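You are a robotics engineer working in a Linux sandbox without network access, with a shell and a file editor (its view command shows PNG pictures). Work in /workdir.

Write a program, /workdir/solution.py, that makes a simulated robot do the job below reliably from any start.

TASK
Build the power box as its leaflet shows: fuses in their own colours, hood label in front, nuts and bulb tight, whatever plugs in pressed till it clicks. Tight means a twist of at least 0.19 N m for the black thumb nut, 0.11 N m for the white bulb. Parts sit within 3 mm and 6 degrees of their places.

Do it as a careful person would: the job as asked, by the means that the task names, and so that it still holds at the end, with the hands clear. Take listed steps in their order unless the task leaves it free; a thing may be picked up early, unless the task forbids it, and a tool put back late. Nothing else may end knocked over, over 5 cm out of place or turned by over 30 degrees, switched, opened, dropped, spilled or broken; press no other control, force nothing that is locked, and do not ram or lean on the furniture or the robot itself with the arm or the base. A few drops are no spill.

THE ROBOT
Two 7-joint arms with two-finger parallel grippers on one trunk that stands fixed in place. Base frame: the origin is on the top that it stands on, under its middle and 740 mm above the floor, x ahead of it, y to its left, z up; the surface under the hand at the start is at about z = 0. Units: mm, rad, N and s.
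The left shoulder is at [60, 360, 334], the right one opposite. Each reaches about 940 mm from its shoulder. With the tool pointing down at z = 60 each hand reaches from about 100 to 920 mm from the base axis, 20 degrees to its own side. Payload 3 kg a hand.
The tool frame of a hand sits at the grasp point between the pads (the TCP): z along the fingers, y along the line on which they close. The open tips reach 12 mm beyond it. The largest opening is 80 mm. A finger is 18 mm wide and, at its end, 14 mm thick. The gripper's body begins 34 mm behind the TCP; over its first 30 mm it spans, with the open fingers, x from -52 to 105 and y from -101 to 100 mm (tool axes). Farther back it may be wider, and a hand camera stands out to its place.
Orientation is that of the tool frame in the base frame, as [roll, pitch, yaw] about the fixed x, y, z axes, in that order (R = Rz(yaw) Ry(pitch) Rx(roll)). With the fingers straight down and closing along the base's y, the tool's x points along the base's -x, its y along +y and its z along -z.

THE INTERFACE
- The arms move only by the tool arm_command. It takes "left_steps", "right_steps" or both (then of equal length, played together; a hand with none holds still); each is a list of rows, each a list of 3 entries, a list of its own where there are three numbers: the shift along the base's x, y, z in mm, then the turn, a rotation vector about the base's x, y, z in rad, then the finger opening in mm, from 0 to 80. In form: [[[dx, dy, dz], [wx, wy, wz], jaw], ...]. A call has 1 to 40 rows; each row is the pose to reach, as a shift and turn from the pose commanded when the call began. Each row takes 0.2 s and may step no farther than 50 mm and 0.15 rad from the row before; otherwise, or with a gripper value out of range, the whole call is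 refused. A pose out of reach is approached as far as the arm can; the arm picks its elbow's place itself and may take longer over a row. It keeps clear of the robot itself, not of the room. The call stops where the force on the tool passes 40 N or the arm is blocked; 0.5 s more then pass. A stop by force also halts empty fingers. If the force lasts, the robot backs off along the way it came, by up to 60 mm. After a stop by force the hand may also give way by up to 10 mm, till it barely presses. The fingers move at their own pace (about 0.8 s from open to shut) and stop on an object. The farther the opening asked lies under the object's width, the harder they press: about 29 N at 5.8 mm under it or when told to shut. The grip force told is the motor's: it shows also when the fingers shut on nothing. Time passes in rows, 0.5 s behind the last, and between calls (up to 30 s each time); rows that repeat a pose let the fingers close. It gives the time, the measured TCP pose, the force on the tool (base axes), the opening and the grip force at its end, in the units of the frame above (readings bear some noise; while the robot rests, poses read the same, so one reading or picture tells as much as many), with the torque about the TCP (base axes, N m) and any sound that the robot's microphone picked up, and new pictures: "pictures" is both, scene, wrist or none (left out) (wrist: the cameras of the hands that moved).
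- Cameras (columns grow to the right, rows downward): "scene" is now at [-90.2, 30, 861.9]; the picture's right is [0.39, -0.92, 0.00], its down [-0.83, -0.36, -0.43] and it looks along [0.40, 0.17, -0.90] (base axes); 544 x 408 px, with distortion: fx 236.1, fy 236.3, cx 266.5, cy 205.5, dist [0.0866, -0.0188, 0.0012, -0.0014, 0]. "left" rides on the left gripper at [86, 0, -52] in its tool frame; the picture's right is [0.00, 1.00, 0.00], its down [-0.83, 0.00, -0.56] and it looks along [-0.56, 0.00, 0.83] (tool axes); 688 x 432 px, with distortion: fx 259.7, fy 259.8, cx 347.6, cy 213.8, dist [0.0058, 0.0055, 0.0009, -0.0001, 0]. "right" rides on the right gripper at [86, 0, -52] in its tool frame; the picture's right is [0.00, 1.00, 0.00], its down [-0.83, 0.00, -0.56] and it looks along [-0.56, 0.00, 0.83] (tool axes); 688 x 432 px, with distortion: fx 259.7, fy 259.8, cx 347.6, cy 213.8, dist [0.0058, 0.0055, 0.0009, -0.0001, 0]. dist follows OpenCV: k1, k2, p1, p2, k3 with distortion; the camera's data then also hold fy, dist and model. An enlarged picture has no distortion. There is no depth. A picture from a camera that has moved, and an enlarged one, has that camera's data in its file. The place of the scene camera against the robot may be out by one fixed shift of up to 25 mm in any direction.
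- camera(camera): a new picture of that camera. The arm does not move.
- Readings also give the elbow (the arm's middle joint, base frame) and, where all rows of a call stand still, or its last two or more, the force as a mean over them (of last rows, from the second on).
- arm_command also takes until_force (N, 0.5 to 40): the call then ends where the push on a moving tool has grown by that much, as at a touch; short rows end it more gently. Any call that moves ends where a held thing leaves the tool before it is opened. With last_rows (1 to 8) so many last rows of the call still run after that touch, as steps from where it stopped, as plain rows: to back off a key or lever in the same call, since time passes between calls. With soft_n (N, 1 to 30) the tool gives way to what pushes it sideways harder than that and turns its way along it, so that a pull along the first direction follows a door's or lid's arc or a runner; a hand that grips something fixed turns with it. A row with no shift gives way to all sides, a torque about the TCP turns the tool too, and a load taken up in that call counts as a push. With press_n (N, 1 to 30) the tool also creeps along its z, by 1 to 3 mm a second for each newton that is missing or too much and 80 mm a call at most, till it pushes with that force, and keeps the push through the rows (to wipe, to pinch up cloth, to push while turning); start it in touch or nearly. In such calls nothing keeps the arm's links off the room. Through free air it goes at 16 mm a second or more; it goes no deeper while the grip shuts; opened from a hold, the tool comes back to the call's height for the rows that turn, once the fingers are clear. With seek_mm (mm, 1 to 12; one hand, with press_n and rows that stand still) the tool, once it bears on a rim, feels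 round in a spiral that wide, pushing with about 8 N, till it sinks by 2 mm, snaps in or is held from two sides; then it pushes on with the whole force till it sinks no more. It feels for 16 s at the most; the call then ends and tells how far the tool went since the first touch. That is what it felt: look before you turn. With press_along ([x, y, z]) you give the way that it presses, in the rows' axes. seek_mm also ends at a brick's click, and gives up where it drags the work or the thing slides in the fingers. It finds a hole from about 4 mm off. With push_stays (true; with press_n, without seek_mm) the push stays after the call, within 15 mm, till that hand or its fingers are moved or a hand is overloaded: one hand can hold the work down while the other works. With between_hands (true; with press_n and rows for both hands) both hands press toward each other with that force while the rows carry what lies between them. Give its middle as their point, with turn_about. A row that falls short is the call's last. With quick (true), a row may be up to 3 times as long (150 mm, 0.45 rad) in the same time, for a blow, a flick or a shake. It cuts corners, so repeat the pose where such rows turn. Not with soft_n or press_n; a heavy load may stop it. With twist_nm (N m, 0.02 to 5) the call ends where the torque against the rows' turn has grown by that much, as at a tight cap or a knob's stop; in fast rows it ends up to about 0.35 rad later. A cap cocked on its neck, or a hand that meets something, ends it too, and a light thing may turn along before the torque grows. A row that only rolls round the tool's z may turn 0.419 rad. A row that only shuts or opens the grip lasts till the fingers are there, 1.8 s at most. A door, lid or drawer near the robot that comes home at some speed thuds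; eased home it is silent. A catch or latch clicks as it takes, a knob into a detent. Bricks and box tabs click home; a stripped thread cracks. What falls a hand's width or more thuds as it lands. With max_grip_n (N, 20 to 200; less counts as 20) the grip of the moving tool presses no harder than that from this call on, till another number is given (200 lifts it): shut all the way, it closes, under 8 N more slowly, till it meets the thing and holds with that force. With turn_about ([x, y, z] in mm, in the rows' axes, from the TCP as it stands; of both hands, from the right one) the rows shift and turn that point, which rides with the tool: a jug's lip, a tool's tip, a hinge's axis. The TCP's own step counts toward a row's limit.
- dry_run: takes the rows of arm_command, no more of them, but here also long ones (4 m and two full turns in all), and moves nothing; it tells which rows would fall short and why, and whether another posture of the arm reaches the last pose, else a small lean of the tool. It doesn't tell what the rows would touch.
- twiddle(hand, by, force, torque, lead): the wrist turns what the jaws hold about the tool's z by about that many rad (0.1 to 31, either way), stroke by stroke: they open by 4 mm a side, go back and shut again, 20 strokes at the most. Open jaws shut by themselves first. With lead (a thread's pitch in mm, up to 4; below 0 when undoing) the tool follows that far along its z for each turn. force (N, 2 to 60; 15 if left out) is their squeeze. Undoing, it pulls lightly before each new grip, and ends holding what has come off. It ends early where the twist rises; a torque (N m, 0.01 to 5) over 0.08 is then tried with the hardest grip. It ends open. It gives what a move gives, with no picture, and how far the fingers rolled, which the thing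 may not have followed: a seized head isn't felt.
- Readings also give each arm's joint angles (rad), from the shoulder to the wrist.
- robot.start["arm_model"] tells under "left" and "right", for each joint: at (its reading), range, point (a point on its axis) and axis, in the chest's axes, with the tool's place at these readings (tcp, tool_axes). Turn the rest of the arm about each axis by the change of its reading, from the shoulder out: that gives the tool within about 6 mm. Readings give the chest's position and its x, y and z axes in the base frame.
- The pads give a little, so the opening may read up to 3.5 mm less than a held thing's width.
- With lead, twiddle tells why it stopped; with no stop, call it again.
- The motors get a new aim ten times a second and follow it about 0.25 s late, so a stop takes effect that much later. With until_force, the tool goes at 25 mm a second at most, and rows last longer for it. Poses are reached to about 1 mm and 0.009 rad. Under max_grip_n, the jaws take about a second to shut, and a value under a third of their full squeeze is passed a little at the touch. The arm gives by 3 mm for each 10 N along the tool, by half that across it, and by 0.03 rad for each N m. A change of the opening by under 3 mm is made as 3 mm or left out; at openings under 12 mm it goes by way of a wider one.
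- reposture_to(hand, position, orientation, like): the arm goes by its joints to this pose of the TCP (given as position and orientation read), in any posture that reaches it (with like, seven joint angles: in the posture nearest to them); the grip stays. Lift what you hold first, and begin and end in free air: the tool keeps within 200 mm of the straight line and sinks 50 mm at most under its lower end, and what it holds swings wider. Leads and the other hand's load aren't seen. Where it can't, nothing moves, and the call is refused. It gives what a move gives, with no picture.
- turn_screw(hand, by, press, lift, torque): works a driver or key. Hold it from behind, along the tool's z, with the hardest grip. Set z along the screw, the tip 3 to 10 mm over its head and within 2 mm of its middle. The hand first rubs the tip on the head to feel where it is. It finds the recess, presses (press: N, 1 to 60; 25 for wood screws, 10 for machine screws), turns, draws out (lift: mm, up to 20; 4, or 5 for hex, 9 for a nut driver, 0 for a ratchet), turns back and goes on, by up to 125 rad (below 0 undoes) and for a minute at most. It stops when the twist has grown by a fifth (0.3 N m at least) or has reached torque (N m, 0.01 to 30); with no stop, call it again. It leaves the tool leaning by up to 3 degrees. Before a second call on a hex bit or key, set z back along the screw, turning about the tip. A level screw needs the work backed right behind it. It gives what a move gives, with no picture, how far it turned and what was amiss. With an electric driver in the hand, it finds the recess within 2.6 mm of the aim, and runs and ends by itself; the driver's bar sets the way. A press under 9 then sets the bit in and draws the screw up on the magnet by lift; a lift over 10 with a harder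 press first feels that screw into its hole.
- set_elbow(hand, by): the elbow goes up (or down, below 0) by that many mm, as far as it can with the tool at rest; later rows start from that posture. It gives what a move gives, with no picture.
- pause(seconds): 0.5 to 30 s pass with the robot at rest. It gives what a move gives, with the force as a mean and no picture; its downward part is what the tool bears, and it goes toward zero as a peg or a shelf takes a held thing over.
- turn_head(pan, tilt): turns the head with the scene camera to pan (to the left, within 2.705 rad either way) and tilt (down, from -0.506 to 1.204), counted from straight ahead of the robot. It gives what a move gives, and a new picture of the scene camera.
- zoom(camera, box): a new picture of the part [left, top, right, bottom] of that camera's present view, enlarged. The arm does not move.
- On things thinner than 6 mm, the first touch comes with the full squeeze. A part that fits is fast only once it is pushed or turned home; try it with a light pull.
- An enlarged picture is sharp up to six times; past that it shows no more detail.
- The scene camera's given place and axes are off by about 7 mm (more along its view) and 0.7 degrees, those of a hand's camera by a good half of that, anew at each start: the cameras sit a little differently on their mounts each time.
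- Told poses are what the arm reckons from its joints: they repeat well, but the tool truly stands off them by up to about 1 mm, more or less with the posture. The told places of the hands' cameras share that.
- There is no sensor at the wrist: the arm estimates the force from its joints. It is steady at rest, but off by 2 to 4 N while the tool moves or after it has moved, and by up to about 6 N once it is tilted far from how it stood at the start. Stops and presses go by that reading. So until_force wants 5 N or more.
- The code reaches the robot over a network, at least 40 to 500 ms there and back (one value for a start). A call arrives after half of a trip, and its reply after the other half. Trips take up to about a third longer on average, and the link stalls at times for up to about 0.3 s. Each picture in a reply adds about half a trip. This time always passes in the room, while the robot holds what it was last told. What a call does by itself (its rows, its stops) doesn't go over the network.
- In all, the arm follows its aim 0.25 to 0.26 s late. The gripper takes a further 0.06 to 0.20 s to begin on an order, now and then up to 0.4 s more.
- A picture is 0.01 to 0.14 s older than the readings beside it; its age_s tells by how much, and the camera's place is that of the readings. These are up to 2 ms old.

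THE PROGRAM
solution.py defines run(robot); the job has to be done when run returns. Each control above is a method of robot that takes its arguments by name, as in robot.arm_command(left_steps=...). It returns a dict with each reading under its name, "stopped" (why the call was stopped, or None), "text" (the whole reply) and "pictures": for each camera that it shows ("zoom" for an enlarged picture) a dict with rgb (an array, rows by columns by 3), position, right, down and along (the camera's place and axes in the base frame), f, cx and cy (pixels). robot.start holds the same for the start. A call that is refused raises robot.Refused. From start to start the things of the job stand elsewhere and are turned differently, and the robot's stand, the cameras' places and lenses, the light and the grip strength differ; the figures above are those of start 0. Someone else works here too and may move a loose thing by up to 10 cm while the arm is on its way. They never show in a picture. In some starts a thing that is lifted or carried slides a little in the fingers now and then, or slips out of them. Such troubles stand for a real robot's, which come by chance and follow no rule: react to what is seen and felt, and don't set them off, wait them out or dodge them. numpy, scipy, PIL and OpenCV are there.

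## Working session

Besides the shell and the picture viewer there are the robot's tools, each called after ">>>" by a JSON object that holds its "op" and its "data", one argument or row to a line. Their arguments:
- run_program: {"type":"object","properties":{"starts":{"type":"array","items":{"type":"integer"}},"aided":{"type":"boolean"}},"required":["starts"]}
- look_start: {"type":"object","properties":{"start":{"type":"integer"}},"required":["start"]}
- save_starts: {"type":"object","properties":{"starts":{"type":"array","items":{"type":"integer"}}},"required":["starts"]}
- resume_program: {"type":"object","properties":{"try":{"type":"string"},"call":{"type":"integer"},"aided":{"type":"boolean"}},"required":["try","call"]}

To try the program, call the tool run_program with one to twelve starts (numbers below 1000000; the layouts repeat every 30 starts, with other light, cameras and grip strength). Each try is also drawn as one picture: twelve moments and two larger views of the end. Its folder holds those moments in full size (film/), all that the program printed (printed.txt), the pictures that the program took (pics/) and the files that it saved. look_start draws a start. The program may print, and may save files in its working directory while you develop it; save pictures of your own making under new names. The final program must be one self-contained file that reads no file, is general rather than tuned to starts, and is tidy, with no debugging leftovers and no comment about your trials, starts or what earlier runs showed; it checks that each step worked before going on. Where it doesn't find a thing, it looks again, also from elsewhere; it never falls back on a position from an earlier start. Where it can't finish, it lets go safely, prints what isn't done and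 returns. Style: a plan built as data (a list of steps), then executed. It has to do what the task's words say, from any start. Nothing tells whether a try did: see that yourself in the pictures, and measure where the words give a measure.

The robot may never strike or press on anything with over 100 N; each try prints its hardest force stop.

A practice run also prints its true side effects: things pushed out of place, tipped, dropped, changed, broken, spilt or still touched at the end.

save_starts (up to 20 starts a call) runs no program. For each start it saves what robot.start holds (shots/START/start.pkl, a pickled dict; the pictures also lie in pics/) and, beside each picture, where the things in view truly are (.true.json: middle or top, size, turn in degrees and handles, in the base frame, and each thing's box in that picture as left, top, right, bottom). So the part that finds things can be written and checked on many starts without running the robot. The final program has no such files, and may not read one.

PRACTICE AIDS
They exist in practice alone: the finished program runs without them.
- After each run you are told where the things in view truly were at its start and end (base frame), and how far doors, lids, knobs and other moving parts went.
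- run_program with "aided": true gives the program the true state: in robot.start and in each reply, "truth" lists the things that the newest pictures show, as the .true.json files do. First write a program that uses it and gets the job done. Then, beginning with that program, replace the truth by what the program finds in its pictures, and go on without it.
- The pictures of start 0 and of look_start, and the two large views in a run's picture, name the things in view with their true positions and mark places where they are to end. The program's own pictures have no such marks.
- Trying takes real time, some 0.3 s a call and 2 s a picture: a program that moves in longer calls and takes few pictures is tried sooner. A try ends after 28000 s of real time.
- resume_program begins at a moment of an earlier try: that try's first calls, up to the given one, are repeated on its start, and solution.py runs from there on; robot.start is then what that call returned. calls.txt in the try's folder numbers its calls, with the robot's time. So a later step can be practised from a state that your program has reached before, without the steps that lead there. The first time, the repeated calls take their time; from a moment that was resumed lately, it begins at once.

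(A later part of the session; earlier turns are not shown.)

```bash
cd /workdir; cat src/90_job.py
```

```text
# ---------------------------------------------------------------------------
# Handling parts
# ---------------------------------------------------------------------------

TIPS = 11.3
DETOUR = 2.5
REST_AREAS = [(430, 0), (400, 200), (400, -200), (280, 0), (480, 400), (480, -400)]
MEETINGS = [(x, y, z) for x in (400, 490) for y in (0, 130, -130) for z in (190, 280)]
APART = 150


class Handler(Lookout):
    """A lookout that takes things up, puts them down and pushes on them."""

    def reach_for(self, thing, way):
        """Brings the open fingers around a thing, steering by the camera."""
        arm, kind, hold = way.arm, thing.kind, thing.frame.inv @ way.tool
        self.go(way, HOVER)
        views = [] if thing.carrier else [self.examine(arm, thing)]
        if views and not self.room(arm, thing).fits_hand(*stacked([thing.frame @ hold]), way.jaw, 1, 0)[0]:
            raise arm.failure(way.tool, f"there is too little room at the {kind.name}")
        for height, shift in ((HOVER, 2), (22, 1))[len(views):]:
            arm.move(Frame([*(thing.frame @ hold).p[:2], arm.tool.p[2]], (thing.frame @ hold).R))
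            arm.move((thing.frame @ hold).raised(height))
            views.append(arm.look(thing.corners))
            cov = doubt((shift, shift, min(shift, thing.height_doubt)), (0.5, 0.5, 1), pivot=thing.middle - thing.frame.p)
            if kind.subtle:
                self.tell_from_twin(thing, views[-1])
            if not self.refit(thing, views, cov):
                thing.lose(thing.frame)
                raise arm.failure(way.tool, f"the {kind.name} doesn't show as it should")
        arm.close_in((thing.frame @ hold).raised(22), thing.frame @ hold)

    def take(self, thing, way):
        arm = way.arm
        self.reach_for(thing, way)
        if not arm.grasp(thing):
            thing.lose(thing.frame)
            raise arm.failure(way.tool, f"the fingers didn't get hold of the {thing.kind.name}")
        arm.move(arm.tool.raised(HOVER))
        self.check_hold(arm, 0.5)

    def check_hold(self, arm, shift=0.12):
        """Sees how the load sits in the fingers, in which it may have slid."""
        thing, R, pivot = arm.load, arm.tool.R, arm.tool.p - arm.load.frame.p
        spreads = (shift, 2 * shift), ((0.8, 0.4, 0.8), (1, 2, 1)), ((3, 0.6, 4), (2, 9, 2))
        return self.refit(thing, [arm.look(thing.corners)], *(doubt(*spread, R, pivot) for spread in spreads))

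    def release(self, arm, carrier=None):
        """Opens the fingers and lifts them clear."""
        arm.load.put(arm.load.frame, carrier)
        arm.let_loose()
        arm.move(arm.tool.raised(HOVER - 10))

    def way_to_leave(self, arm, frame, rise=HOVER):
        """The easiest way to bring the load to a pose as it is held now."""
        return easiest(Stop(arm.holds, frame, {arm: self.room(arm)}, rise).all_ways())

    def meeting(self, giver, holds, jaws):
        """Where two hands can have these holds in the air: the giver's way there, and the taker's to a little short of it."""
        a, b = (hold.R[:, 2] for hold in holds)
        across, ahead = unit(a - b), unit(np.cross(a - b, holds[0].R[:, 0] / 100 - a - b))
        R = about(Z, 180 * (giver.side == "left")) @ [ahead, across, np.cross(ahead, across)]
        frames = [Frame(place, about(Y, -lean) @ about(X, roll) @ R) @ Frame(-holds[0].p)
                  for place in MEETINGS for lean in range(-30, 91, 30) for roll in (0, 20, -20)]
        near, far = ([self.ways(arm, [frame @ hold @ behind(mm) for frame in frames], 0, jaw)
                      for arm, hold, jaw in zip((giver, self.other(giver)), holds, jaws)] for mm in (0, APART))
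        good = [i for i in near[0] if all(i in n and i in f and np.abs(n[i].q - f[i].q).max() < 0.9 for n, f in zip(near, far))]
        good.sort(key=lambda i: sum(ways[i].cost for ways in near + far) + frames[i].p[2] / 100)
        return good and (near[0][good[0]], far[1][good[0]])

    def hand_over(self, give, start):
        """Passes the load to the other hand, given the ways to their meeting."""
        giver, taker, thing = give.arm, start.arm, give.arm.load
        hold = (give.tool @ thing.local).inv @ start.tool @ behind(-APART)
        self.go(give)
        if not self.check_hold(giver) or not hands_clear((giver.tool, thing.frame @ hold), (giver.opening + JAW_ROOM - 1, start.jaw - 1)):
            raise taker.failure(start.tool, f"the {thing.kind.name} had shifted in the fingers")
        self.travel(start)
        try:
            taker.move(thing.frame @ hold @ behind(30))
            view = taker.look(thing.corners)
            view.screens += [*giver.fingers(), (PALM, giver.tool)]
            self.refit(thing, [view], doubt(1.2, 0.7))
            taker.close_in(thing.frame @ hold @ behind(30), thing.frame @ hold)
            if not taker.grasp(thing):
                raise taker.failure(taker.tool, f"the other hand didn't get hold of the {thing.kind.name}")
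            giver.let_loose()
        finally:
            empty = taker if giver.load else giver
            empty.move(empty.tool @ behind(APART))
        self.check_hold(taker, 0.5)

    def pass_on(self, arm, goal):
        """Gives a load that can't go to the goal's stops to the other hand, or else puts it aside; returns the cost of the way in."""
        holds, end = arm.holds, goal(1)
        for _, i, j, leave in itertools.islice(exchanges(holds, np.zeros(1), end, self.other(arm)), 6):
            ways = self.meeting(arm, (holds.frame(i), end.holds.frame(j)), (holds.jaw[i], end.holds.jaw[j]))
            if ways:
                self.hand_over(*ways)
                return leave.cost
        self.put_aside(arm, goal)
        return 0

    def rests(self, thing):
        """Poses in which a thing could be put down on free parts of the table, each with a price."""
        kind, relief, spots = thing.kind, self.relief(thing), self.spots(70 + thing.kind.radius / 2, 25)
        upright = [np.eye(3)]
        lying = [R for k, R in enumerate(kind.lying) if k == 0 or abs(R[2] @ thing.frame.R[2]) > 0.95 > -R[2, 2]]
        for stances, level, price in ((upright[kind.shaky:] + lying, 0, 0), (upright, 3, 20), ([thing.frame.R], 7, 30)):
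            turns = [about(Z, yaw) @ R for R in stances for yaw in range(0, 360, 30) if R[2, 2] != 1 or yaw < 360 / kind.symmetry]
            for middle, R in itertools.product(REST_AREAS, turns):
                skins = kind.resting(0, 0, R)(kind.skin[::3]) + np.c_[spots, np.zeros(len(spots))][:, None]
                free = np.array([~relief.heights(skins, margin).any(1) for margin in (16, 40, 62, 110)])
                merit = np.where(free[0], free.sum(0) - np.linalg.norm(spots - middle, axis=1) / 70, -np.inf)
                if np.isfinite(merit.max()):
                    yield kind.resting(*spots[merit.argmax()], R, level), price

    def set_down(self, way):
        """Puts the load on the table, where the way ends."""
        arm, thing = way.arm, way.arm.load
        rest = way.tool @ thing.local
        self.go(way, HOVER)
        sure = self.check_hold(arm)
        goal = rest @ thing.local.inv if sure and thing.kind.alike(way.tool @ thing.local, rest, 5, 5) else way.tool
        arm.feel(goal.raised(-3 - thing.kind.lowest(rest)), 3)
        if arm.tool.p[2] > goal.p[2] + 6:
            self.fixtures.append(Kind("obstacle", [block(*thing.middle[:2], 70, 70, 0, arm.tool.p[2] - goal.p[2], None)], None))
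            arm.move(goal.raised(HOVER))
            raise Setback(f"something is in the way of the {thing.kind.name}")
        self.release(arm)
        thing.put(thing.kind.resting(*thing.middle[:2], rest.R))
        if not self.refit(thing, [arm.look(thing.corners, 20)], doubt((3, 3, 0.7), (1, 1, 3))):
            thing.lose(thing.frame)

    def put_aside(self, arm, goal=None):
        """Puts the load on the table, if possible so that it can be carried on to the goal's stops from there."""
        thing, rooms, best = arm.load, self.rooms(arm.load), (np.inf, None)
        for count, (rest, price) in enumerate(self.rests(thing)):
            way = price < best[0] and self.way_to_leave(arm, rest)
            if way and way.cost + price < best[0]:
                onward = best_transfer(stops(thing.kind, rest, rooms), goal, best[0] - way.cost).cost if goal and not price else 0
                best = min(best, (way.cost + price + min(onward, 15), way), key=lambda option: option[0])
            if best[0] < 4 + count / 3:
                break
        if best[1] is None:
            raise Setback(f"there is no place to put the {thing.kind.name} down")
        self.set_down(best[1])

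    def detour(self, thing, start, goal, bound):
        """The first half of the cheapest way to the goal by a place on the table, at the cost of the whole.

        A place well toward the table's middle, where both hands can get at the thing, will do without a known way on."""
        rooms, best = self.rooms(thing), Transfer()
        for count, rest in enumerate(rest for rest, price in self.rests(thing) if not price):
            between, limit = stops(thing.kind, rest, rooms), min(bound, best.cost) - DETOUR
            first = best_transfer(start, between, limit)
            if first.take:
                gain = np.linalg.norm(thing.middle[:2] - REST_AREAS[0]) - np.linalg.norm(rest.p[:2] - REST_AREAS[0])
                cost = first.cost + min(best_transfer(between, goal, limit - first.cost).cost, 40 if gain > 120 else np.inf) + DETOUR
                best = min(best, Transfer(cost, first.take, first.leave), key=lambda transfer: transfer.cost)
            if min(bound, best.cost) < 8 + count / 2:
                break
        return best

    def way_to_touch(self, thing):
        leans = [(about(Z, yaw) @ about(Y, 180 + pitch), pitch) for pitch in (0, 20, -20, 40, -40) for yaw in range(0, 360, 15)]
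        tools = [Frame(thing.top - R @ (7 * np.sign(R[2, 0]) * -bool(pitch), 0, TIPS), R) for R, pitch in leans]
        prices = [abs(pitch) / 10 for _, pitch in leans]
        return easiest([way for arm in self.arms for way in self.ways(arm, tools, prices, 0, thing, HOVER).values()])

    def touch(self, thing):
        """Brings the shut fingers down on top of a thing; returns their arm."""
        way = self.way_to_touch(thing)
        if way is None:
            thing.lose(thing.frame)
            raise Setback(f"the {thing.kind.name} is out of reach")
        arm, planned = way.arm, thing.top
        self.go(way, HOVER)
        if not thing.carrier:
            self.examine(arm, thing)
        self.refit(thing, [arm.look(thing.corners)], doubt(1.5, 1))
        goal = way.tool.shifted(thing.top - planned)
        arm.move(goal.raised(12))
        arm.feel(goal.raised(-6), 3)
        return arm

    def free(self, thing):
        """Slides a thing that the fingers can't get around to where there is more room."""
        def crowding(shift):
            stop = Stop(thing.kind.holds[1], thing.frame.shifted(shift), rooms)
            return min(stop.family_costs(arm).min() for arm in rooms)

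        arm, rooms = self.touch(thing), self.rooms(thing)
        room, skin, shares = rooms[arm], thing.frame(thing.kind.skin), np.linspace(0.15, 1, 7)[:, None]
        shifts = [length * about(Z, bearing)[:, 0] for length in (30, 55) for bearing in range(0, 360, 30)]
        shifts = [shift for shift in shifts if room.over(skin + (shares * shift)[:, None], 1.5, -3).all()
                  and np.isfinite(room.crowding(arm.tool.p + shares * shift, np.tile(arm.tool.R, (7, 1, 1)), 0)).all()]
        if shifts:
            shift = min(shifts, key=crowding)
            arm.press(6, rows=2)
            arm.press(6, shift[:2], rows=14)
            thing.put(thing.frame.shifted(shift))
        else:
            arm.failures += [arm.tool] * 2
        arm.move(arm.tool.raised(HOVER))
        self.examine(arm, thing)


# ---------------------------------------------------------------------------
# The job
# ---------------------------------------------------------------------------

@dataclass(frozen=True)
class Step:
    """One part goes into its seat in the host's frame; `mouth` mm above the seat it meets the rim.

    It may have to click home, or be screwed down a thread of some `pitch` with the pads `squeeze` mm under its width.
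    One that `covers` its host hides it from the camera on the way."""
    name: str
    part: Kind
    host: Kind
    seat: Frame
    mouth: float
    clicks: bool = False
    pitch: float = 0
    squeeze: float = 0
    covers: bool = False

    @property
    def rise(self):
        """How far above its seat the part is clear of the host."""
        return max(HOVER, self.host.shape.corners[:, 2].max() + 15 - self.seat.p[2])


PLAN = [
    *(Step(f"cell {k + 1} into its well", CELL, CHASSIS, flat(x, y, 14), 18) for k, (x, y) in enumerate(WELLS)),
    Step("red fuse into the red holder", RED_FUSE, CHASSIS, flat(78, -42, 18), 12, clicks=True),
    Step("blue fuse into the blue holder", BLUE_FUSE, CHASSIS, flat(78, 42, 18), 12, clicks=True),
    Step("relay into its socket", RELAY, CHASSIS, flat(78, 0, 18), 12, clicks=True),
    Step("charger board into its slot", BOARD, CHASSIS, flat(119.1, 0, 14), 16, clicks=True),
    Step("contact plate over the studs", PLATE, CHASSIS, flat(-40, 0, 82), 18.5),
    *(Step(f"thumb nut {k + 1} onto its stud", NUT, CHASSIS, flat(x, 0, 88), 12.5, pitch=1, squeeze=10)
      for k, x in enumerate(STUDS)),
    Step("hood on, label in front", HOOD, CHASSIS, flat(0, 0, 14), 8, clicks=True, covers=True),
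    Step("plug into MAIN", PLUG, HOOD, flat(92, 0, 107), 14.5, clicks=True),
    Step("bulb into LAMP", BULB, HOOD, flat(-92, 0, 108), 16.5, pitch=3, squeeze=4.5)]

PUSHES = (16, 24, 30, 30)
TIGHT = 0.22  # N m: more than either thread needs, as the wrist's reading is noisy
MOVES_PER_STEP = 40


class Builder(Handler):
    """Carries out steps, each move chosen from how things stand; `expected` is what the next way in should cost."""

    def __init__(self, robot):
        super().__init__(robot)
        self.built, self.clicked, self.expected = [], [], 0

    def seat(self, step):
        return self.first(step.host).frame @ step.seat

    def goal(self, step, thing):
        return stops(step.part, self.seat(step), self.rooms(thing), step.rise)

    def sits(self, step, thing, proud=0):
        """Whether a thing is in the step's seat, or at most `proud` mm straight above it."""
        seat = self.seat(step)
        return step.part.alike(seat.raised(np.clip((thing.frame.p - seat.p)[2], 0, proud)), thing.frame, 2.8, 6)

    def carry_out(self, step):
        """Works at a step until it is done; tells whether it is."""
        for _ in range(MOVES_PER_STEP):
            try:
                if self.advance(step):
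                    return True
            except Setback as setback:
                print(f"{step.name}: {setback}")
        return False

    def advance(self, step):
        """Makes the next move toward a step; tells whether that has finished it."""
        host = self.first(step.host)
        spare = [thing for thing in self.things if thing.kind is step.part and thing not in self.built]
        for thing in self.things:
            if thing.lost and (thing in (host, *spare) or not thing.searches):
                self.find_again(step, thing)
        thing = next((thing for thing in spare if thing.carrier), None)
        if thing is None:
            self.fetch(step, spare)
        elif thing.carrier is host:
            self.finish(step, thing)
        else:
            self.deliver(step, thing)
        return thing in self.built

    def find_again(self, step, thing):
        """Looks for a lost thing; a part that was lost over its seat may have dropped into it."""
        seat, is_part = self.seat(step), thing.kind is step.part
        arm = is_part and np.linalg.norm((thing.middle - seat.p)[:2]) < 40 and self.overlook(seat.p[:2], seat.p[2] + 230, [])
        if arm:
            thing.put(seat.raised(step.mouth / 4))
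            with suppress(Setback):
                self.examine(arm, thing)
        if thing.lost:
            self.relocate(thing)
        if is_part and self.sits(step, thing, step.mouth - 2):
            thing.put(thing.frame, self.first(step.host))

    def fetch(self, step, spare):
        """Takes up the handiest spare part; one that can't go straight to its seat is put down where it can."""
        options, bound = [], np.inf
        for thing in sorted(spare, key=lambda thing: np.linalg.norm(thing.middle - self.seat(step).p)):
            ends = stops(step.part, thing.frame, self.rooms(thing)), self.goal(step, thing)
            options.append((best_transfer(*ends, bound), thing, ends))
            bound = min(bound, options[-1][0].cost)
            if bound < 3:
                break
        direct, thing, ends = min(options, key=lambda option: option[0].cost)
        around = self.detour(thing, *ends, direct.cost) if direct.cost > 10 else Transfer()
        across = best_exchange(ends[0](1), ends[1](1)) if min(direct.cost, around.cost) > 16 else Transfer()
        plan, self.expected = min(direct, around, across, key=lambda transfer: transfer.cost), 10
        nudge = plan.take and plan.take.cost > 10 and self.way_to_touch(thing)
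        if plan.take is None or nudge and nudge.cost + 10 < plan.take.cost:
            self.free(thing)
        elif plan is around:
            rest = plan.leave.tool @ plan.take.tool.inv @ thing.frame
            self.take(thing, plan.take)
            way = self.way_to_leave(plan.take.arm, rest)
            self.set_down(way) if way else self.put_aside(plan.take.arm, ends[1])
        elif plan is across:
            self.take(thing, plan.take)
            self.expected = self.pass_on(plan.take.arm, ends[1])
        else:
            self.expected = plan.leave.cost
            if step.covers:
                self.go(plan.leave, HOVER)
                self.check_host(plan.leave.arm, self.first(step.host))
            self.take(thing, plan.take)

    def check_host(self, arm, host):
        spreads = ((2, 2, 1), (0.3, 0.3, 0.7)), ((12, 12, 1.5), (0.3, 0.3, 5))
        if not self.refit(host, [arm.look(host.corners)], *(doubt(*spread) for spread in spreads)):
            host.lose(host.frame)
            raise Setback(f"the {host.kind.name} isn't where it was")

    def deliver(self, step, thing):
        """Brings the part in the hand into its seat, and presses it home unless it is to be screwed."""
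        arm, host = thing.carrier, self.first(step.host)
        way = self.way_to_leave(arm, self.seat(step), step.rise)
        if way is None or way.cost > self.expected + 15:
            self.expected = self.pass_on(arm, self.goal(step, thing))
            return
        seat = host.frame.inv @ way.tool @ thing.local
        self.go(way, step.rise)
        if not self.check_hold(arm):
            self.put_aside(arm, self.goal(step, thing))
            raise Setback(f"the {step.part.name} had shifted in the fingers")
        if not step.covers:
            self.check_host(arm, host)
        tool = host.frame @ seat @ thing.local.inv
        if not (tool.is_near(way.tool, 15, 6) and self.room(arm).fits_hand(*stacked([tool]), way.jaw, 1, 0)[0]):
            raise Setback("the way in isn't as planned")
        arm.clicked = False
        if not self.enter(step, arm, host, seat):
            arm.failures.append(way.tool)
            self.put_aside(arm, self.goal(step, thing))
            if step.part.subtle and not thing.lost:
                thing.put(step.part.twin_of(thing.frame))
            raise Setback(f"the {step.part.name} didn't go in")
        if not step.pitch:
            self.push_home(step, arm, thing, host.frame @ seat @ thing.local.inv)
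        self.release(arm, host)
        self.inspect(step, arm, thing)

    def enter(self, step, arm, host, seat):
        """Lowers the load past the rim of its seat, feeling for the way in if need be; tells whether it is in."""
        def above(height):
            return (host.frame @ seat).raised(height) @ arm.load.local.inv

        def is_under(height):
            return arm.tool.p[2] < above(height).p[2]

        arm.move(above(step.rise))
        for seek in (0, 3, 5):
            if arm.feel(above(step.mouth + 3), 10, 8) and not is_under(step.mouth + 5):
                break
            if not step.covers:
                place = host.frame @ seat
                self.refit(host, [arm.look(place(step.part.shape.corners))],
                           doubt((1, 1, 0.5), (0.2, 0.2, 0.3), pivot=place.p - host.frame.p))
            arm.settle(above(step.mouth + 2.5))
            arm.feel(above(-2))
            if seek and not is_under(step.mouth - 2):
                arm.press(10, seek_mm=seek)
            if is_under(step.mouth - 2):
                return True
            arm.move(arm.tool.raised(5))
            self.check_hold(arm)
        return False

    def push_home(self, step, arm, thing, over):
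        """Pushes down, harder and harder until the click if there is one, keeping the tool over a pose."""
        for force in PUSHES if step.clicks else (8,):
            if not arm.clicked and (step.clicks or arm.tool.p[2] > over.p[2] + 2.5):
                arm.press(force, np.clip(over.p - arm.tool.p, -1, 1)[:2])
        if arm.clicked:
            self.clicked.append(thing)

    def inspect(self, step, arm, thing):
        """Looks whether a part that the fingers have just left is in its seat, or at least on the way in."""
        host = self.first(step.host)
        if thing in self.clicked:
            return thing.put(step.part.nearest(self.seat(step), thing.frame), host)
        self.refit(host, [arm.look(host.corners)], doubt((1.5, 1.5, 0.5), (0.2, 0.2, 0.6)))
        if not self.refit(thing, [arm.look(thing.corners)], doubt(0.7, 0.7), doubt(2.5, 3)):
            thing.lose(thing.frame)
        elif not self.sits(step, thing, step.mouth - 2):
            thing.put(thing.frame)

    def finish(self, step, thing):
        """Screws a part down or pushes it home where that is still to do, and makes sure that it sits."""
        tight = step.pitch and self.screw(step, thing)
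        if tight and not thing.lost:
            thing.put(self.seat(step).raised((thing.frame.p - self.seat(step).p)[2]), self.first(step.host))
        if not step.pitch and thing not in self.clicked and (step.clicks or not self.sits(step, thing)):
            arm = self.touch(thing)
            arm.clicked = False
            self.push_home(step, arm, thing, arm.tool.raised(-step.mouth))
            arm.move(arm.tool.raised(HOVER))
            self.inspect(step, arm, thing)
        if thing.lost or not self.sits(step, thing):
            if not step.pitch:
                thing.local, thing.carrier = thing.frame, None
            raise Setback(f"the {step.part.name} doesn't sit as it should")
        if step.pitch and not tight:
            raise Setback(f"the {step.part.name} didn't get tight")
        thing.put(step.part.nearest(self.seat(step), thing.frame), thing.carrier)
        self.built.append(thing)

    def screw(self, step, thing):
        """Turns a part down its thread from straight above, stroke by stroke; tells whether it got tight."""
        seat, rooms = self.seat(step), self.rooms(thing)
        ways = Stop(step.part.holds[0], Frame((*thing.middle[:2], seat.p[2] + 3), seat.R), rooms).all_ways()
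        cost, stroke, way = min((sweep(way, rooms[way.arm]) for way in ways), key=lambda option: option[0], default=(np.inf, 0, None))
        if not np.isfinite(cost):
            raise Setback(f"there is no room to turn the {step.part.name}")
        self.reach_for(thing, way)
        arm, grip, start = way.arm, way.jaw - JAW_ROOM - step.squeeze, way.arm.tool
        idle, tight, failures = [], False, len(arm.failures)
        for _ in range(int(2 * np.pi * ((thing.frame.p - seat.p)[2] / step.pitch + 4) / stroke)):
            idle.append(arm.twist)
            resisted = arm.roll(stroke, grip, twist_nm=TIGHT + 0.03) or arm.twist - np.mean(idle) > TIGHT - 0.05
            arm.roll_back(start, way.jaw)
            if resisted:
                twists = sorted((arm.roll(0.1, grip), arm.twist)[1] for _ in range(6))
                arm.roll_back(start, way.jaw)
                tight = np.mean(twists[3:]) - np.mean([*idle, arm.twist]) > TIGHT
            if tight or len(arm.failures) > failures:
                break
        arm.move(arm.tool.raised(HOVER))
        if tight:
            thing.put(thing.frame.raised((seat.p - thing.frame.p)[2]), thing.carrier)
        self.inspect(step, arm, thing)
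        return tight

    def let_go(self):
        """Leaves both hands empty and clear of everything."""
        for arm, _ in itertools.product(self.arms, range(3)):
            try:
                if arm.load:
                    self.put_aside(arm)
            except Setback as setback:
                print(f"letting go: {setback}")
        for arm in self.arms:
            if not arm.parked and not arm.load:
                arm.glide(arm.tool.raised(HOVER))


def sweep(way, room):
    """The cost and the angle of the best clockwise stroke from a way's pose, and that way."""
    chain, angles = way.arm.chain, np.radians(np.arange(15, 166, 15))
    q = way.q + np.outer(angles, np.eye(7)[6]) * (chain.forward(way.q[None])[3][0, 6] @ way.tool.R[:, 2])
    tools = [way.tool @ Frame(R=turn(angle * Z)) for angle in angles]
    costs = room.crowding(*stacked(tools), way.jaw) + [way.arm.reluctance(tool) for tool in tools]
    costs = np.maximum.accumulate(np.where(chain.margin(q) > 0.08, costs + chain.strain(q)[0], np.inf)) + 8 / angles
    return way.effort + costs[2:].min(), angles[2:][costs[2:].argmin()], way


def run(robot):
    builder, todo = Builder(robot), list(PLAN)
    try:
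        builder.survey()
        while todo and builder.carry_out(todo[0]):
            print(f"done: {todo.pop(0).name}")
    finally:
        builder.let_go()
        for step in todo:
            print(f"NOT DONE: {step.name}")
```

```bash
cd /workdir; cat src/60_room.py src/70_arm.py
```

```text
# ---------------------------------------------------------------------------
# Keeping clear
# ---------------------------------------------------------------------------

OPEN = 20  # The berth from its own body that the robot's planner asks for.
STEPS = 30 * unit([step for step in itertools.product((0, -1, 1), (0, -1, 1), (1, 0)) if any(step)])


def finger_skin(opening):
    return np.vstack([f(FINGER_SKIN) for f in finger_frames(opening)])


class Relief:
    """Things as maps of their heights."""

    CORNER, SIZE = np.array([-400, -1000]), (2000, 1400)

    def __init__(self, items):
        self.maps, self.outlines = {}, []
        for kind, frame in items:
            for solid in (s for s in kind.solids if not s.mark):
                rings = frame(solid.rings)
                for layer in zip(rings[:-1], rings[1:]):
                    points = np.vstack(layer)
                    hull = cv2.convexHull(np.round((points[:, :2] - self.CORNER) * 16).astype(np.int32))
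                    self.outlines.append((10 * points[:, 2].max(), hull))
        self.outlines.sort(key=lambda outline: outline[0])

    def heights(self, points, margin):
        """The greatest height within `margin` of each point's place."""
        if margin not in self.maps:
            self.maps[margin] = grid = np.zeros(self.SIZE, np.uint16)
            for top, hull in self.outlines:
                cv2.fillConvexPoly(grid, hull, top, shift=4)
                cv2.polylines(grid, [hull], True, top, max(1, int(2 * margin - 1)), shift=4)
        cells = np.clip(points[..., :2] - self.CORNER + 0.5, 0, np.array(self.SIZE[::-1]) - 1).astype(int)
        return self.maps[margin][cells[..., 1], cells[..., 0]] / 10


@dataclass
class Room:
    """Obstacles: the things' relief, and the robot's tall bodies as rods (end, end, radius)."""
    relief: Relief
    rods: list

    def over(self, points, beside, above):
        return (points[..., 2] - self.relief.heights(points, beside) > above).all(-1)

    def berth(self, points, radii=0):
        """For each set of balls, how far it stays from the rods."""
        gap = np.full(len(points), np.inf)
        for a, b, radius in self.rods:
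            offsets, span = points - a, np.subtract(b, a)
            along = offsets @ span
            share = np.clip(along / (span @ span), 0, 1)
            squares = np.einsum("nij,nij->ni", offsets, offsets) + share * (share * (span @ span) - 2 * along)
            gap = np.minimum(gap, (np.sqrt(np.abs(squares)) - radii).min(1) - radius)
        return gap

    def hand_berth(self, places, axes):
        return self.berth(placed(HAND_BALLS[:, :3], places, axes), HAND_BALLS[:, 3])

    def arm_berth(self, chain, q):
        """How far the links stay from the rods, and from folding up; minus infinity where they come near a thing."""
        balls, folding = chain.balls(q), 120 * (chain.high[3] - 0.14 - q[:, 3])
        return np.where(self.over(balls, 62, 62), np.minimum(self.berth(balls[:, 3:], LINK_RADII[3:]), folding), -np.inf)

    def whole_berth(self, chain, q):
        return np.minimum(self.arm_berth(chain, q), self.hand_berth(*chain.forward(q)[:2]))

    def fits_load(self, places, axes, opening, load, margin):
        """Whether the hand and the points of its load keep a margin from everything."""
        return self.fits_hand(places, axes, opening, margin, margin) & self.over(placed(load, places, axes), margin, margin)

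    def fits_hand(self, places, axes, opening, margin, drop=1.5):
        """Whether the fingers keep `margin` aside and `drop` above everything, and the palm somewhat more."""
        free = self.over(placed(finger_skin(opening), places, axes), margin, drop)
        free[free] = self.over(placed(PALM_SKIN, places[free], axes[free]), margin + 2, max(drop, margin + 2))
        return free

    def crowding(self, places, axes, opening):
        """A cost for each pose of the hand: nothing with ample room, infinite where it would touch."""
        cost, tight = np.full(len(places), np.inf), tightness(self.hand_berth(places, axes))
        left = np.flatnonzero(np.isfinite(tight))
        for margin, price in ((1.5, 3.0), (4, 1.0), (9, 0.3), (16, 0.0)):
            left = left[self.fits_hand(places[left], axes[left], opening, margin)]
            cost[left] = price
        return cost + tight


def tightness(berth):
    """The cost of coming this near the robot's own body; near the limit the robot has the last word."""
    return np.interp(berth, (-8, 0, 7, 14, 30), (13, 7, 2, 0.6, 0), left=np.inf)


def postures(chain, room, places, axes, rise=0.0):
    """The least awkward clear posture for each tool pose, from which the tool can also rise, and its cost."""
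    best, cost = np.zeros((len(places), 7)), np.full(len(places), np.inf)
    todo = np.flatnonzero(np.linalg.norm(places - chain.shoulder, axis=1) < 960)
    for swings, relax, enough in (((0,), True, 0.8), ((1, -1), True, 0.8), ((1.9, -1.9), True, 2.5), ((1.5, -1.5), False, 0)):
        if len(todo) == 0:
            break
        index = np.tile(todo, len(swings))
        q = np.vstack([chain.seeds(places[todo], axes[todo], swing) for swing in swings])
        q, good = chain.solve(places[index], axes[index], q, 45, relax)
        berth = room.arm_berth(chain, q)
        good &= chain.margin(q) > 0.08
        if rise and good.any():
            raised = places[index[good]] + rise * Z, axes[index[good]]
            above, reached = chain.solve(*raised, q[good], 12, relax=False)
            berth[good] = np.minimum.reduce([berth[good], room.arm_berth(chain, above), room.hand_berth(*raised) + 6])
            good[good] = reached & (chain.margin(above) > 0.05)
        for i, posture, strain in zip(index[good], q[good], (chain.strain(q)[0] + tightness(berth))[good]):
            if strain < cost[i]:
                best[i], cost[i] = posture, strain
        todo = todo[cost[todo] > enough]
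    return best, cost


def swings_clear(chain, room, start, end, opening, load):
    """Whether the arm, with the points of its load, can go straight by its joints between two postures."""
    q = start + np.linspace(0, 1, 5 + int(np.abs(end - start).max() / 0.035))[:, None] * (end - start)
    places, axes, _, _ = chain.forward(q)
    berth = np.minimum(room.whole_berth(chain, q), room.berth(placed(load, places, axes)) + 10)
    gone = np.abs(q - start).max(1), np.abs(q - end).max(1)
    if (berth < np.minimum.reduce([np.full(len(q), OPEN), berth[0] - 2 + 30 * gone[0], berth[-1] - 2 + 30 * gone[1]])).any():
        return False
    return berth.min() > -20 and all(room.fits_load(places[some], axes[some], opening, load, margin).all()
                                     for some, margin in ((slice(None), 4), (np.minimum(*gone) > 0.12, 16)))


def mild_swings(chain, start, end):
    """Postures that cut a swing into parts in which the tool strays little from a straight line."""
    places = chain.forward(start + np.linspace(0, 1, 15)[:, None] * (end - start))[0]
    line = places[0] + np.linspace(0, 1, 15)[:, None] * (places[-1] - places[0])
    if np.linalg.norm(places - line, axis=1).max() < 140 and places[:, 2].min() > line[:, 2].min() - 30:
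        return [end]
    return mild_swings(chain, start, (start + end) / 2) + mild_swings(chain, (start + end) / 2, end)


def climb(chain, room, q, opening, load):
    """The postures by which the tool gets up and into the open without turning, in short steps."""
    def merit(places, q):
        berth = room.whole_berth(chain, q)
        return places[:, 2] + 3 * np.minimum(berth - OPEN, 0), berth

    tool, path = chain.pose(q), [q]
    axes, ((best,), (berth,)) = np.tile(tool.R, (len(STEPS), 1, 1)), merit(tool.p[None], q[None])
    while tool.p[2] < 450 and len(path) < 30:
        places = tool.p + STEPS
        q, good = chain.solve(places, axes, np.tile(path[-1], (len(STEPS), 1)), 8, relax=False)
        merits, berths = merit(places, q)
        good &= (chain.margin(q) > min(0.03, chain.margin(path[-1]) - 0.01)) & (berths > min(berth - 1, 12))
        for between in (places[1:], tool.p + STEPS[1:] / 2):
            good[1:] &= room.fits_load(between, axes[1:], opening, load, 4)
        k = np.where(good, merits, -np.inf).argmax()
        if not good[k] or merits[k] < best + 1:
            break
        tool, best, berth = Frame(places[k], tool.R), merits[k], berths[k]
        path.append(q[k])


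def branch_pairs(chain, room, trees, opening, load):
    """Yields pairs of branches, one of each of two trees of postures, while the trees grow toward each other at random."""
    yield from list(zip(*trees))
    rng = np.random.default_rng(0)
    for side in [0, 1] * 300:
        stem, aim = (tree[rng.integers(len(tree))] for tree in (trees[side], trees[1 - side]))
        q = stem[-1] + rng.uniform(0, 0.5) * (aim[-1] - stem[-1]) + rng.normal(0, 0.3, (1, 7))
        if (chain.margin(q) > 0.1 and room.whole_berth(chain, q) > OPEN + 5 and room.fits_load(*chain.forward(q)[:2], opening, load, 30)
                and swings_clear(chain, room, stem[-1], q[0], opening, load)):
            trees[side].append([*stem, q[0]])
            yield (trees[side][-1], min(trees[1 - side], key=lambda branch: np.abs(branch[-1] - q).sum()))[::1 - 2 * side]


def find_route(chain, room, start, end, opening, load):
    """A route between two postures: the tool's places on the way up, postures to swing through, and places on the way down.

    Each branch that leads out from an end begins with the number of climbing steps before it."""
    def first_open(side, level):
        return min([len(paths[side]) - 1, *np.flatnonzero(is_open[side] & (places[side][:, 2] > level))])

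    paths = [climb(chain, room, q, opening, load) for q in (start, end)]
    places, is_open = [chain.forward(path)[0] for path in paths], [room.whole_berth(chain, path) >= OPEN for path in paths]
    steps = sorted({(first_open(0, level), first_open(1, level)) for level in range(0, 480, 30)})
    trees = [[[k, path[k]] for k in counts] for path, counts in zip(paths, zip(*steps))]
    for (i, *out), (j, *back) in branch_pairs(chain, room, trees, opening, load):
        if swings_clear(chain, room, out[-1], back[-1], opening, load):
            corners = out + back[::-1]
            for k in range(len(corners) - 2, 0, -1):
                if swings_clear(chain, room, corners[k - 1], corners[k + 1], opening, load):
                    del corners[k]
            return places[0][1:i + 1], [q for leg in zip(corners, corners[1:]) for q in mild_swings(chain, *leg)], places[1][j::-1]


# ---------------------------------------------------------------------------
# Choosing grasps
# ---------------------------------------------------------------------------

JAW_ROOM = 6
HOVER = 50
HAND_OVER = 7


def possible_holds(kind, slanted):
    """Yields (tool frame within the part's, opening, price) for the holds from above, and those at a slant if asked."""
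    for rank, grip in enumerate(kind.grips):
        stations = [(0, 0, grip.height, 0, 0.0)] + [
            (pitch, roll, height, depth, 3 + abs(pitch) / 60 + abs(roll) / 40 + 0.3 * k + depth / 10)
            for pitch in np.arange(-172.5, 181, 7.5) for roll in grip.rolls
            for k, height in enumerate(grip.slanted) for depth in grip.depths if slanted]
        for (pitch, roll, height, depth, price), flip in itertools.product(stations, (0, 180)[:1 + kind.symmetry % 2]):
            R = about(Z, grip.across + 90 + flip) @ about(Y, 180 + pitch) @ about(Z, roll)
            hold = Frame(height * Z - depth * R[:, 2], R)
            area = (kind.shape.gaps(hold(PAD + (grip.width / 2 - 1) * Y)) < 0).sum() if price else np.inf
            if area > 6 and PALM.gaps(hold.inv(kind.skin)).min() > 3 and kind.shape.gaps(hold(finger_skin(grip.width + 3))).min() > 1:
                yield hold, grip.width + JAW_ROOM, price + 1.2 * rank + 40 / area


class Holds:
    """Holds on a kind of part, each with all those that differ from it only by the part's symmetry.

    Within such a family, one hold may end a transfer that another one began."""

    def __init__(self, kind, holds):
        frames, jaws, prices = zip(*holds)
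        self.kind, self.price = kind, np.array(prices)
        self.places, self.axes = stacked([spin @ hold for hold in frames for spin in kind.spins])
        self.family = np.arange(len(self.places)) // kind.symmetry
        self.jaw = np.array(jaws)[self.family]

    def frame(self, index):
        return Frame(self.places[index], self.axes[index])


@dataclass
class Way:
    """A pose of one arm's tool, with the posture for it and the opening of the jaws."""
    cost: float
    arm: "Arm"
    tool: Frame
    q: np.ndarray
    jaw: float

    @property
    def effort(self):
        """Its cost with that of getting there."""
        return self.cost + 0.05 * np.abs(self.q - self.arm.q).max() + 0.3 * self.arm.parked


def easiest(ways):
    return min(ways, key=lambda way: way.effort, default=None)


def ways_to(arm, room, places, axes, jaws, costs, rise):
    """A way for each of the tool poses that the arm can take and rise from, by the pose's index."""
    index = np.flatnonzero(np.isfinite(costs))
    ways = {}
    for i, q, strain in zip(index, *postures(arm.chain, room, places[index], axes[index], rise)):
        if np.isfinite(strain):
            tool = Frame(places[i], axes[i])
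            ways[i] = Way(costs[i] + strain + arm.reluctance(tool), arm, tool, q, np.broadcast_to(jaws, len(costs))[i])
    return ways


class Stop:
    """A part at one pose, and the holds that each arm can take on it there."""

    def __init__(self, holds, frame, rooms, rise=HOVER):
        kind, frame = holds.kind, holds.kind.plain(frame)
        self.holds, self.rooms, self.rise = holds, rooms, rise
        self.places, self.axes = frame(holds.places), frame.R @ holds.axes
        usable = (np.abs(self.axes[:, 2, 1]) < (0.17 if kind.symmetry == ROUND else 0.6)) & (self.axes[:, 2, 2] < -0.2)
        self.costs, self.solved = {}, {arm: {} for arm in rooms}
        for arm, room in rooms.items():
            self.costs[arm] = cost = np.full(len(usable), np.inf)
            near = usable & (np.linalg.norm(self.places - arm.chain.shoulder, axis=1) < 960)
            for jaw in np.unique(holds.jaw[near]):
                some = near & (holds.jaw == jaw)
                cost[some] = room.crowding(self.places[some], self.axes[some], jaw)
            eyes = self.places[near] + self.axes[near] @ arm.camera.p + 25 * Z
            cost[near] += ~room.over(np.linspace(frame(kind.middle), eyes, 12, axis=1)[:, 2:], 1.5, 0)
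            cost += 1 + self.axes[:, 2, 2]

    def family_costs(self, arm):
        return self.costs[arm].reshape(len(self.holds.price), -1).min(1)

    def ways(self, arm, families):
        """For each of these families the ways in which the arm can take one of its holds."""
        solved, new = self.solved[arm], [f for f in families if f not in self.solved[arm]]
< truncated lines 294-328 >
...          break
                for f, takes, leaves in zip(families, start.ways(arm, families), end.ways(arm, families)):
                    for take, leave in itertools.product(takes, leaves):
                        cost = start.holds.price[f] + take.effort + leave.cost + 0.1 * np.abs(take.q - leave.q).max()
                        if cost < min(best.cost, bound):
                            best = Transfer(cost, take, leave)
    return best


def hands_clear(tools, jaws):
    """Whether two hands clear each other, holding or just opened, and as either one draws back."""
    for (first, second), (jaw, other) in zip(itertools.permutations(tools), itertools.permutations(jaws)):
        relative = first.inv @ second
        points = relative(np.vstack([finger_skin(other), finger_skin(other - JAW_ROOM), PALM_SKIN]))
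        for shift in (0, *(back * way for back in (12, 30, 60) for way in (Z, -relative.R[:, 2]))):
            fingers = (FINGER.gaps(f.inv(points + shift)).min() for f in finger_frames(jaw) + finger_frames(jaw - JAW_ROOM))
            if any(gap < 2.5 for gap in fingers) or PALM.gaps(points + shift).min() < 8:
                return False
    return True


def exchanges(holds, costs, end, taker):
    """Yields, the cheaper ones first, pairs of holds by which a part can be handed to an arm that leaves it at a stop.

    Each comes as its cost, the indices of the giver's and the taker's hold, and the taker's way to the stop."""
    onward = (end.holds.price + end.family_costs(taker))[end.holds.family]
    first, second = np.flatnonzero(np.isfinite(costs)), np.flatnonzero(np.isfinite(onward))
    facing = holds.axes[first, :, 2] @ end.holds.axes[second, :, 2].T
    floor = np.where(facing < -0.17, costs[first, None] + onward[second] + 2 * (1 + facing), np.inf).ravel()
    variety = np.random.default_rng(len(taker.failures)).uniform(0, 3, floor.shape)
    for k in np.argsort(floor + variety)[:min(500, np.isfinite(floor).sum())]:
        i, j = first[k // len(second)], second[k % len(second)]
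        if hands_clear((holds.frame(i), end.holds.frame(j)), (holds.jaw[i], end.holds.jaw[j])):
            leave = easiest(*end.ways(taker, [end.holds.family[j]]))
            if leave:
                yield HAND_OVER + end.holds.price[end.holds.family[j]] + leave.cost, i, j, leave


def best_exchange(start, end):
    """A cheap transfer between two stops in which the part changes hands."""
    best, holds = Transfer(), start.holds
    for giver, taker in itertools.permutations(start.rooms):
        for cost, i, _, leave in itertools.islice(exchanges(holds, holds.price[holds.family] + start.costs[giver], end, taker), 12):
            take = easiest(*start.ways(giver, [holds.family[i]]))
            if take and cost + holds.price[holds.family[i]] + take.effort < best.cost:
                best = Transfer(cost + holds.price[holds.family[i]] + take.effort, take, leave)
    return best


# ---------------------------------------------------------------------------
# The arms
# ---------------------------------------------------------------------------

PARKINGS = np.array([(heading, 0.05, 0, 1.85, 0, 1.25, 0) for heading in (-2.2, -2.4, -2.6)])


class Setback(Exception):
    """A step didn't go as planned; it may be tried again after a fresh look."""


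class Balk(Setback):
    """The robot refused a move."""


def listed(values):
    return [float(v) for v in values]


class Arm:
    """One arm with its gripper and camera. `readings` is shared by both arms and kept up to date."""

    def __init__(self, robot, readings, side):
        self.robot, self.readings, self.side = robot, readings, side
        chest = Frame(readings["chest position"], np.array(readings["chest axes"]).T)
        self.chain = Chain(readings["arm_model"][side], chest)
        self.lens = View(readings["pictures"][side])
        self.mount, self.correction = self.tool.inv @ self.lens.told, Frame()
        self.parking, self.parked = PARKINGS[0], False
        self.jaw, self.load, self.clicked, self.failures = 80.0, None, False, []

    @property
    def tool(self):
        angles = self.readings[f"{self.side}_orientation"]
        return Frame(self.readings[f"{self.side}_position"], Rotation.from_euler("xyz", angles).as_matrix())

    frame = tool

    @property
    def q(self):
        return np.array(self.readings[f"{self.side}_joint angles"])

    @property
    def opening(self):
        return self.readings[f"{self.side}_gripper_width"]

    @property
    def twist(self):
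        """The torque against a clockwise turn, seen from above."""
        return self.readings[f"{self.side}_wrist_torque"][2]

    @property
    def camera(self):
        """The camera's frame within the tool's."""
        return self.mount @ self.correction

    @property
    def holds(self):
        """The hold that it has on its load."""
        return Holds(self.load.kind, [(self.load.local.inv, self.opening + JAW_ROOM, 0)])

    def rods(self, q):
        """This arm in a posture, as rods for the other one to keep off."""
        (p,), (R,), (points,), (axes,) = self.chain.forward(q[None])
        shoulder, aside = points[0], self.chain.hand * axes[1]
        return [(shoulder - 97 * aside - 17 * Z, shoulder + 77 * aside, 75), (shoulder + 33 * aside, points[2], 69),
                (shoulder - 9 * aside - 154 * Z, shoulder - 77 * aside - 16 * Z, 78),
                (points[3], points[4], 130), (p - 220 * R[:, 2], p - 60 * R[:, 2], 135)]

    def choose_parking(self, workplace):
        """Will wait in the posture that leaves the most room above these points."""
        self.parking = max(PARKINGS, key=lambda q: min(Room(None, self.rods(q)).berth(workplace[None] + 200 * Z)[0], 150))

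    def reluctance(self, tool):
        """A cost for a pose near one at which something has gone wrong."""
        steps = [other.step_to(tool) for other in self.failures]
        return sum(6 * np.exp(-4 * step[3:] @ step[3:]) for step in steps if np.linalg.norm(step[:2]) < 25)

    def failure(self, tool, why):
        self.failures.append(tool)
        return Setback(why)

    def order(self, control, **arguments):
        """Works a control; returns why it was stopped, if it was."""
        try:
            reply = getattr(self.robot, control)(**arguments)
        except self.robot.Refused as refusal:
            raise Balk(f"the robot refused a move ({refusal})") from None
        self.readings.update(reply)
        self.clicked |= "snap" in str(reply.get("heard"))
        if "out of reach" in reply["text"]:
            self.failures.append(self.tool)
        stopped = reply["stopped"] or ""
        if self.load and (self.opening < 1.5 or "left the tool" in stopped):
            thing, self.load = self.load, None
            thing.lose(thing.kind.resting(*thing.middle[:2], thing.frame.R))
            raise Setback(f"the {thing.kind.name} slipped out of the fingers")
        return stopped

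    def rows(self, steps, **options):
        rows = [[listed(step[:3]), listed(step[3:]), float(self.jaw)] for step in steps]
        return self.order("arm_command", **{f"{self.side}_steps": rows}, **options)

    def glide(self, goal, stride=40, **options):
        """Moves in a straight line, by at most `stride` mm a row."""
        step = self.tool.step_to(goal)
        count = int(np.clip(np.ceil(max(np.linalg.norm(step[:3]) / stride, np.linalg.norm(step[3:]) / 0.12)), 1, 40))
        return self.rows([step * (k + 1) / count for k in range(count)], **options)

    def follow(self, places):
        """Moves the tool through places that lie close together, without turning it."""
        if len(places):
            stopped = self.rows([np.r_[place - self.tool.p, 0, 0, 0] for place in places])
            if stopped or np.linalg.norm(self.tool.p - places[-1]) > 12:
                raise Setback("the arm didn't get where it was sent")

    def is_at(self, goal, mm):
        return self.tool.is_near(goal, mm, 3)

    def move(self, goal):
        """Glides through free air, and makes sure that it gets there."""
        for _ in range(2):
            if self.glide(goal):
                break
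            if self.is_at(goal, 4):
                return
        raise self.failure(goal, "the arm didn't get where it was sent")

    def settle(self, goal):
        """Makes up for the little by which the arm misses a pose."""
        for _ in range(2):
            if not self.is_at(goal, 0.45):
                self.glide(goal)

    def feel(self, goal, stride=5, force=6):
        """Glides until it touches something, and tells whether it did; a touch counts when it is felt twice at the same place."""
        for _ in range(5):
            start = self.tool.p
            if not self.glide(goal, stride, until_force=force):
                if self.is_at(goal, 3):
                    return False
                raise self.failure(goal, "the arm didn't get where it was sent")
            if np.linalg.norm(self.tool.p - start) < 1.5:
                break
        return True

    def close_in(self, start, goal):
        """Takes the open fingers over the last stretch to a hold."""
        self.settle(start)
        if self.feel(goal, 10, 8) and not self.is_at(goal, 2):
            raise self.failure(goal, "the fingers met something")
        self.settle(goal)

    def grasp(self, thing):
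        """Shuts the fingers, which stand open around a thing, and makes it the load; tells whether they got it."""
        jaw, across = self.jaw, self.tool.R[:, 1]
        self.set_jaw(0)
        if abs(self.opening + JAW_ROOM - jaw) > 4.5:
            self.set_jaw(jaw)
            return False
        thing.put(thing.frame.shifted(across * (across @ (self.tool.p - thing.middle))), self)
        self.load = thing
        return True

    def let_loose(self):
        self.load = None
        self.set_jaw(self.opening + JAW_ROOM + 0.5)

    def press(self, force, aside=(0, 0), rows=5, **options):
        """Pushes straight down with a force, and shifts sideways by so many mm as it does."""
        steps = [np.r_[aside, np.zeros(4)] * (k + 1) / rows for k in range(rows)]
        return self.rows(steps, press_n=force, press_along=[0, 0, -1], **options)

    def roll(self, angle, jaw, **options):
        """Sets the jaws, then rolls the tool about its own axis; returns why it was stopped, if it was."""
        self.jaw, shares = jaw, np.linspace(0, 1, 2 + int(abs(angle) / 0.39))
        return self.rows([np.r_[0, 0, 0, share * angle * self.tool.R[:, 2]] for share in shares], **options)

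    def roll_back(self, start, jaw):
        self.roll(self.tool.step_to(start)[3:] @ self.tool.R[:, 2], jaw)
        if not self.is_at(start, 1.2):
            self.settle(start)

    def set_jaw(self, opening):
        self.jaw = np.clip(opening, 0, 80)
        self.rows([np.zeros(6)])

    def reposture(self, q):
        """Goes by the joints to a posture; tells whether the robot found a way."""
        goal = self.chain.pose(q)
        try:
            stopped = self.order("reposture_to", hand=self.side, position=listed(goal.p), like=listed(q),
                                 orientation=listed(Rotation.from_matrix(goal.R).as_euler("xyz")))
        except Balk:
            return False
        self.parked = False
        if stopped or not self.is_at(goal, 12):
            raise Setback("the arm didn't get where it was sent")
        return True

    def swing(self, q):
        """Goes to a posture, in stages where the robot finds no way there at once."""
        for _ in range(5):
            if self.reposture(q):
                return
            if self.tool.is_near(self.chain.pose(q), 50, 15) and np.abs(q - self.q).max() < 0.5:
                return self.move(self.chain.pose(q))
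            if not any(self.reposture(self.q + share * (q - self.q)) for share in (0.5, 0.3, 0.7, 0.15)):
                break
        raise Balk("the robot finds no way there")

    def zoom(self, low, high):
        """An enlarged picture that holds at least the pixels between the two corners."""
        size = self.lens.size
        half = size / 2 * np.clip(((high - low) / size).max(), 1 / 6, 1)
        middle = np.clip((low + high) / 2, half, size - half)
        box = [int(round(v)) for v in (*(middle - half), *(middle + half))]
        return self.robot.zoom(camera=self.side, box=box)["pictures"]["zoom"]

    def fingers(self):
        return [(FINGER, self.tool @ frame) for frame in finger_frames(self.opening)]

    def view(self, picture):
        view = View(picture, self.correction)
        view.screens = self.fingers()
        return view

    def look(self, points, border=12):
        """A view of these points, with so many mm around them."""
        self.lens.frame = self.tool @ self.camera
        pixels = np.clip(self.lens.project(points), 0, self.lens.size)
        pad = border * self.lens.focal[0] / max(self.lens.depth(points).mean(), 60)
        return self.view(self.zoom(pixels.min(0) - pad, pixels.max(0) + pad))

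    def panorama(self, tiles):
        """The camera's whole view, put together from tiles x tiles enlarged pictures."""
        size, picture = self.lens.size * tiles, None
        for corner in itertools.product(range(tiles), repeat=2):
            low = self.lens.size * corner / tiles
            tile = self.zoom(low - 3, low + self.lens.size / tiles + 3)
            focal = self.lens.focal[0] * tiles
            picture = picture or dict(tile, rgb=np.zeros((*size[::-1], 3), np.uint8), f=focal, fy=focal,
                                      cx=(size[0] - 1) / 2, cy=(size[1] - 1) / 2)
            scale = focal / tile["f"]
            warp = np.c_[scale * np.eye(2), (size - 1) / 2 - scale * np.array([tile["cx"], tile["cy"]])]
            cv2.warpAffine(tile["rgb"], warp, tuple(size), picture["rgb"], borderMode=cv2.BORDER_TRANSPARENT)
        return self.view(picture)

    def calibrate(self):
        """Finds where the camera truly sits on the gripper from pictures of the fingers."""
        pairs = []
        for opening in (80, 16):
            self.set_jaw(opening)
            lines = finger_lines(self.opening)
            for points in np.split(self.tool(lines.points), 2 if opening > 40 else 1):
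                view = self.look(points, 10)
                view.frame, view.screens = self.tool.inv @ view.told, []
                pairs.append((lines, view))
        fit = fit_edges(pairs, Frame(), doubt(4.5, 0.35))
        if fit.support > 0.6:
            self.correction = self.mount.inv @ fit.frame.inv @ self.mount
        return fit.support > 0.6

    def facing(self, eye, target, bearing):
        """The tool pose that aims the camera from `eye` at `target`, with the fingers toward the bearing."""
        along = unit(np.subtract(target, eye))
        right = unit(np.cross(about(Z, bearing)[:, 0], along))
        return Frame(eye, np.c_[right, np.cross(along, right), along]) @ self.camera.inv
```

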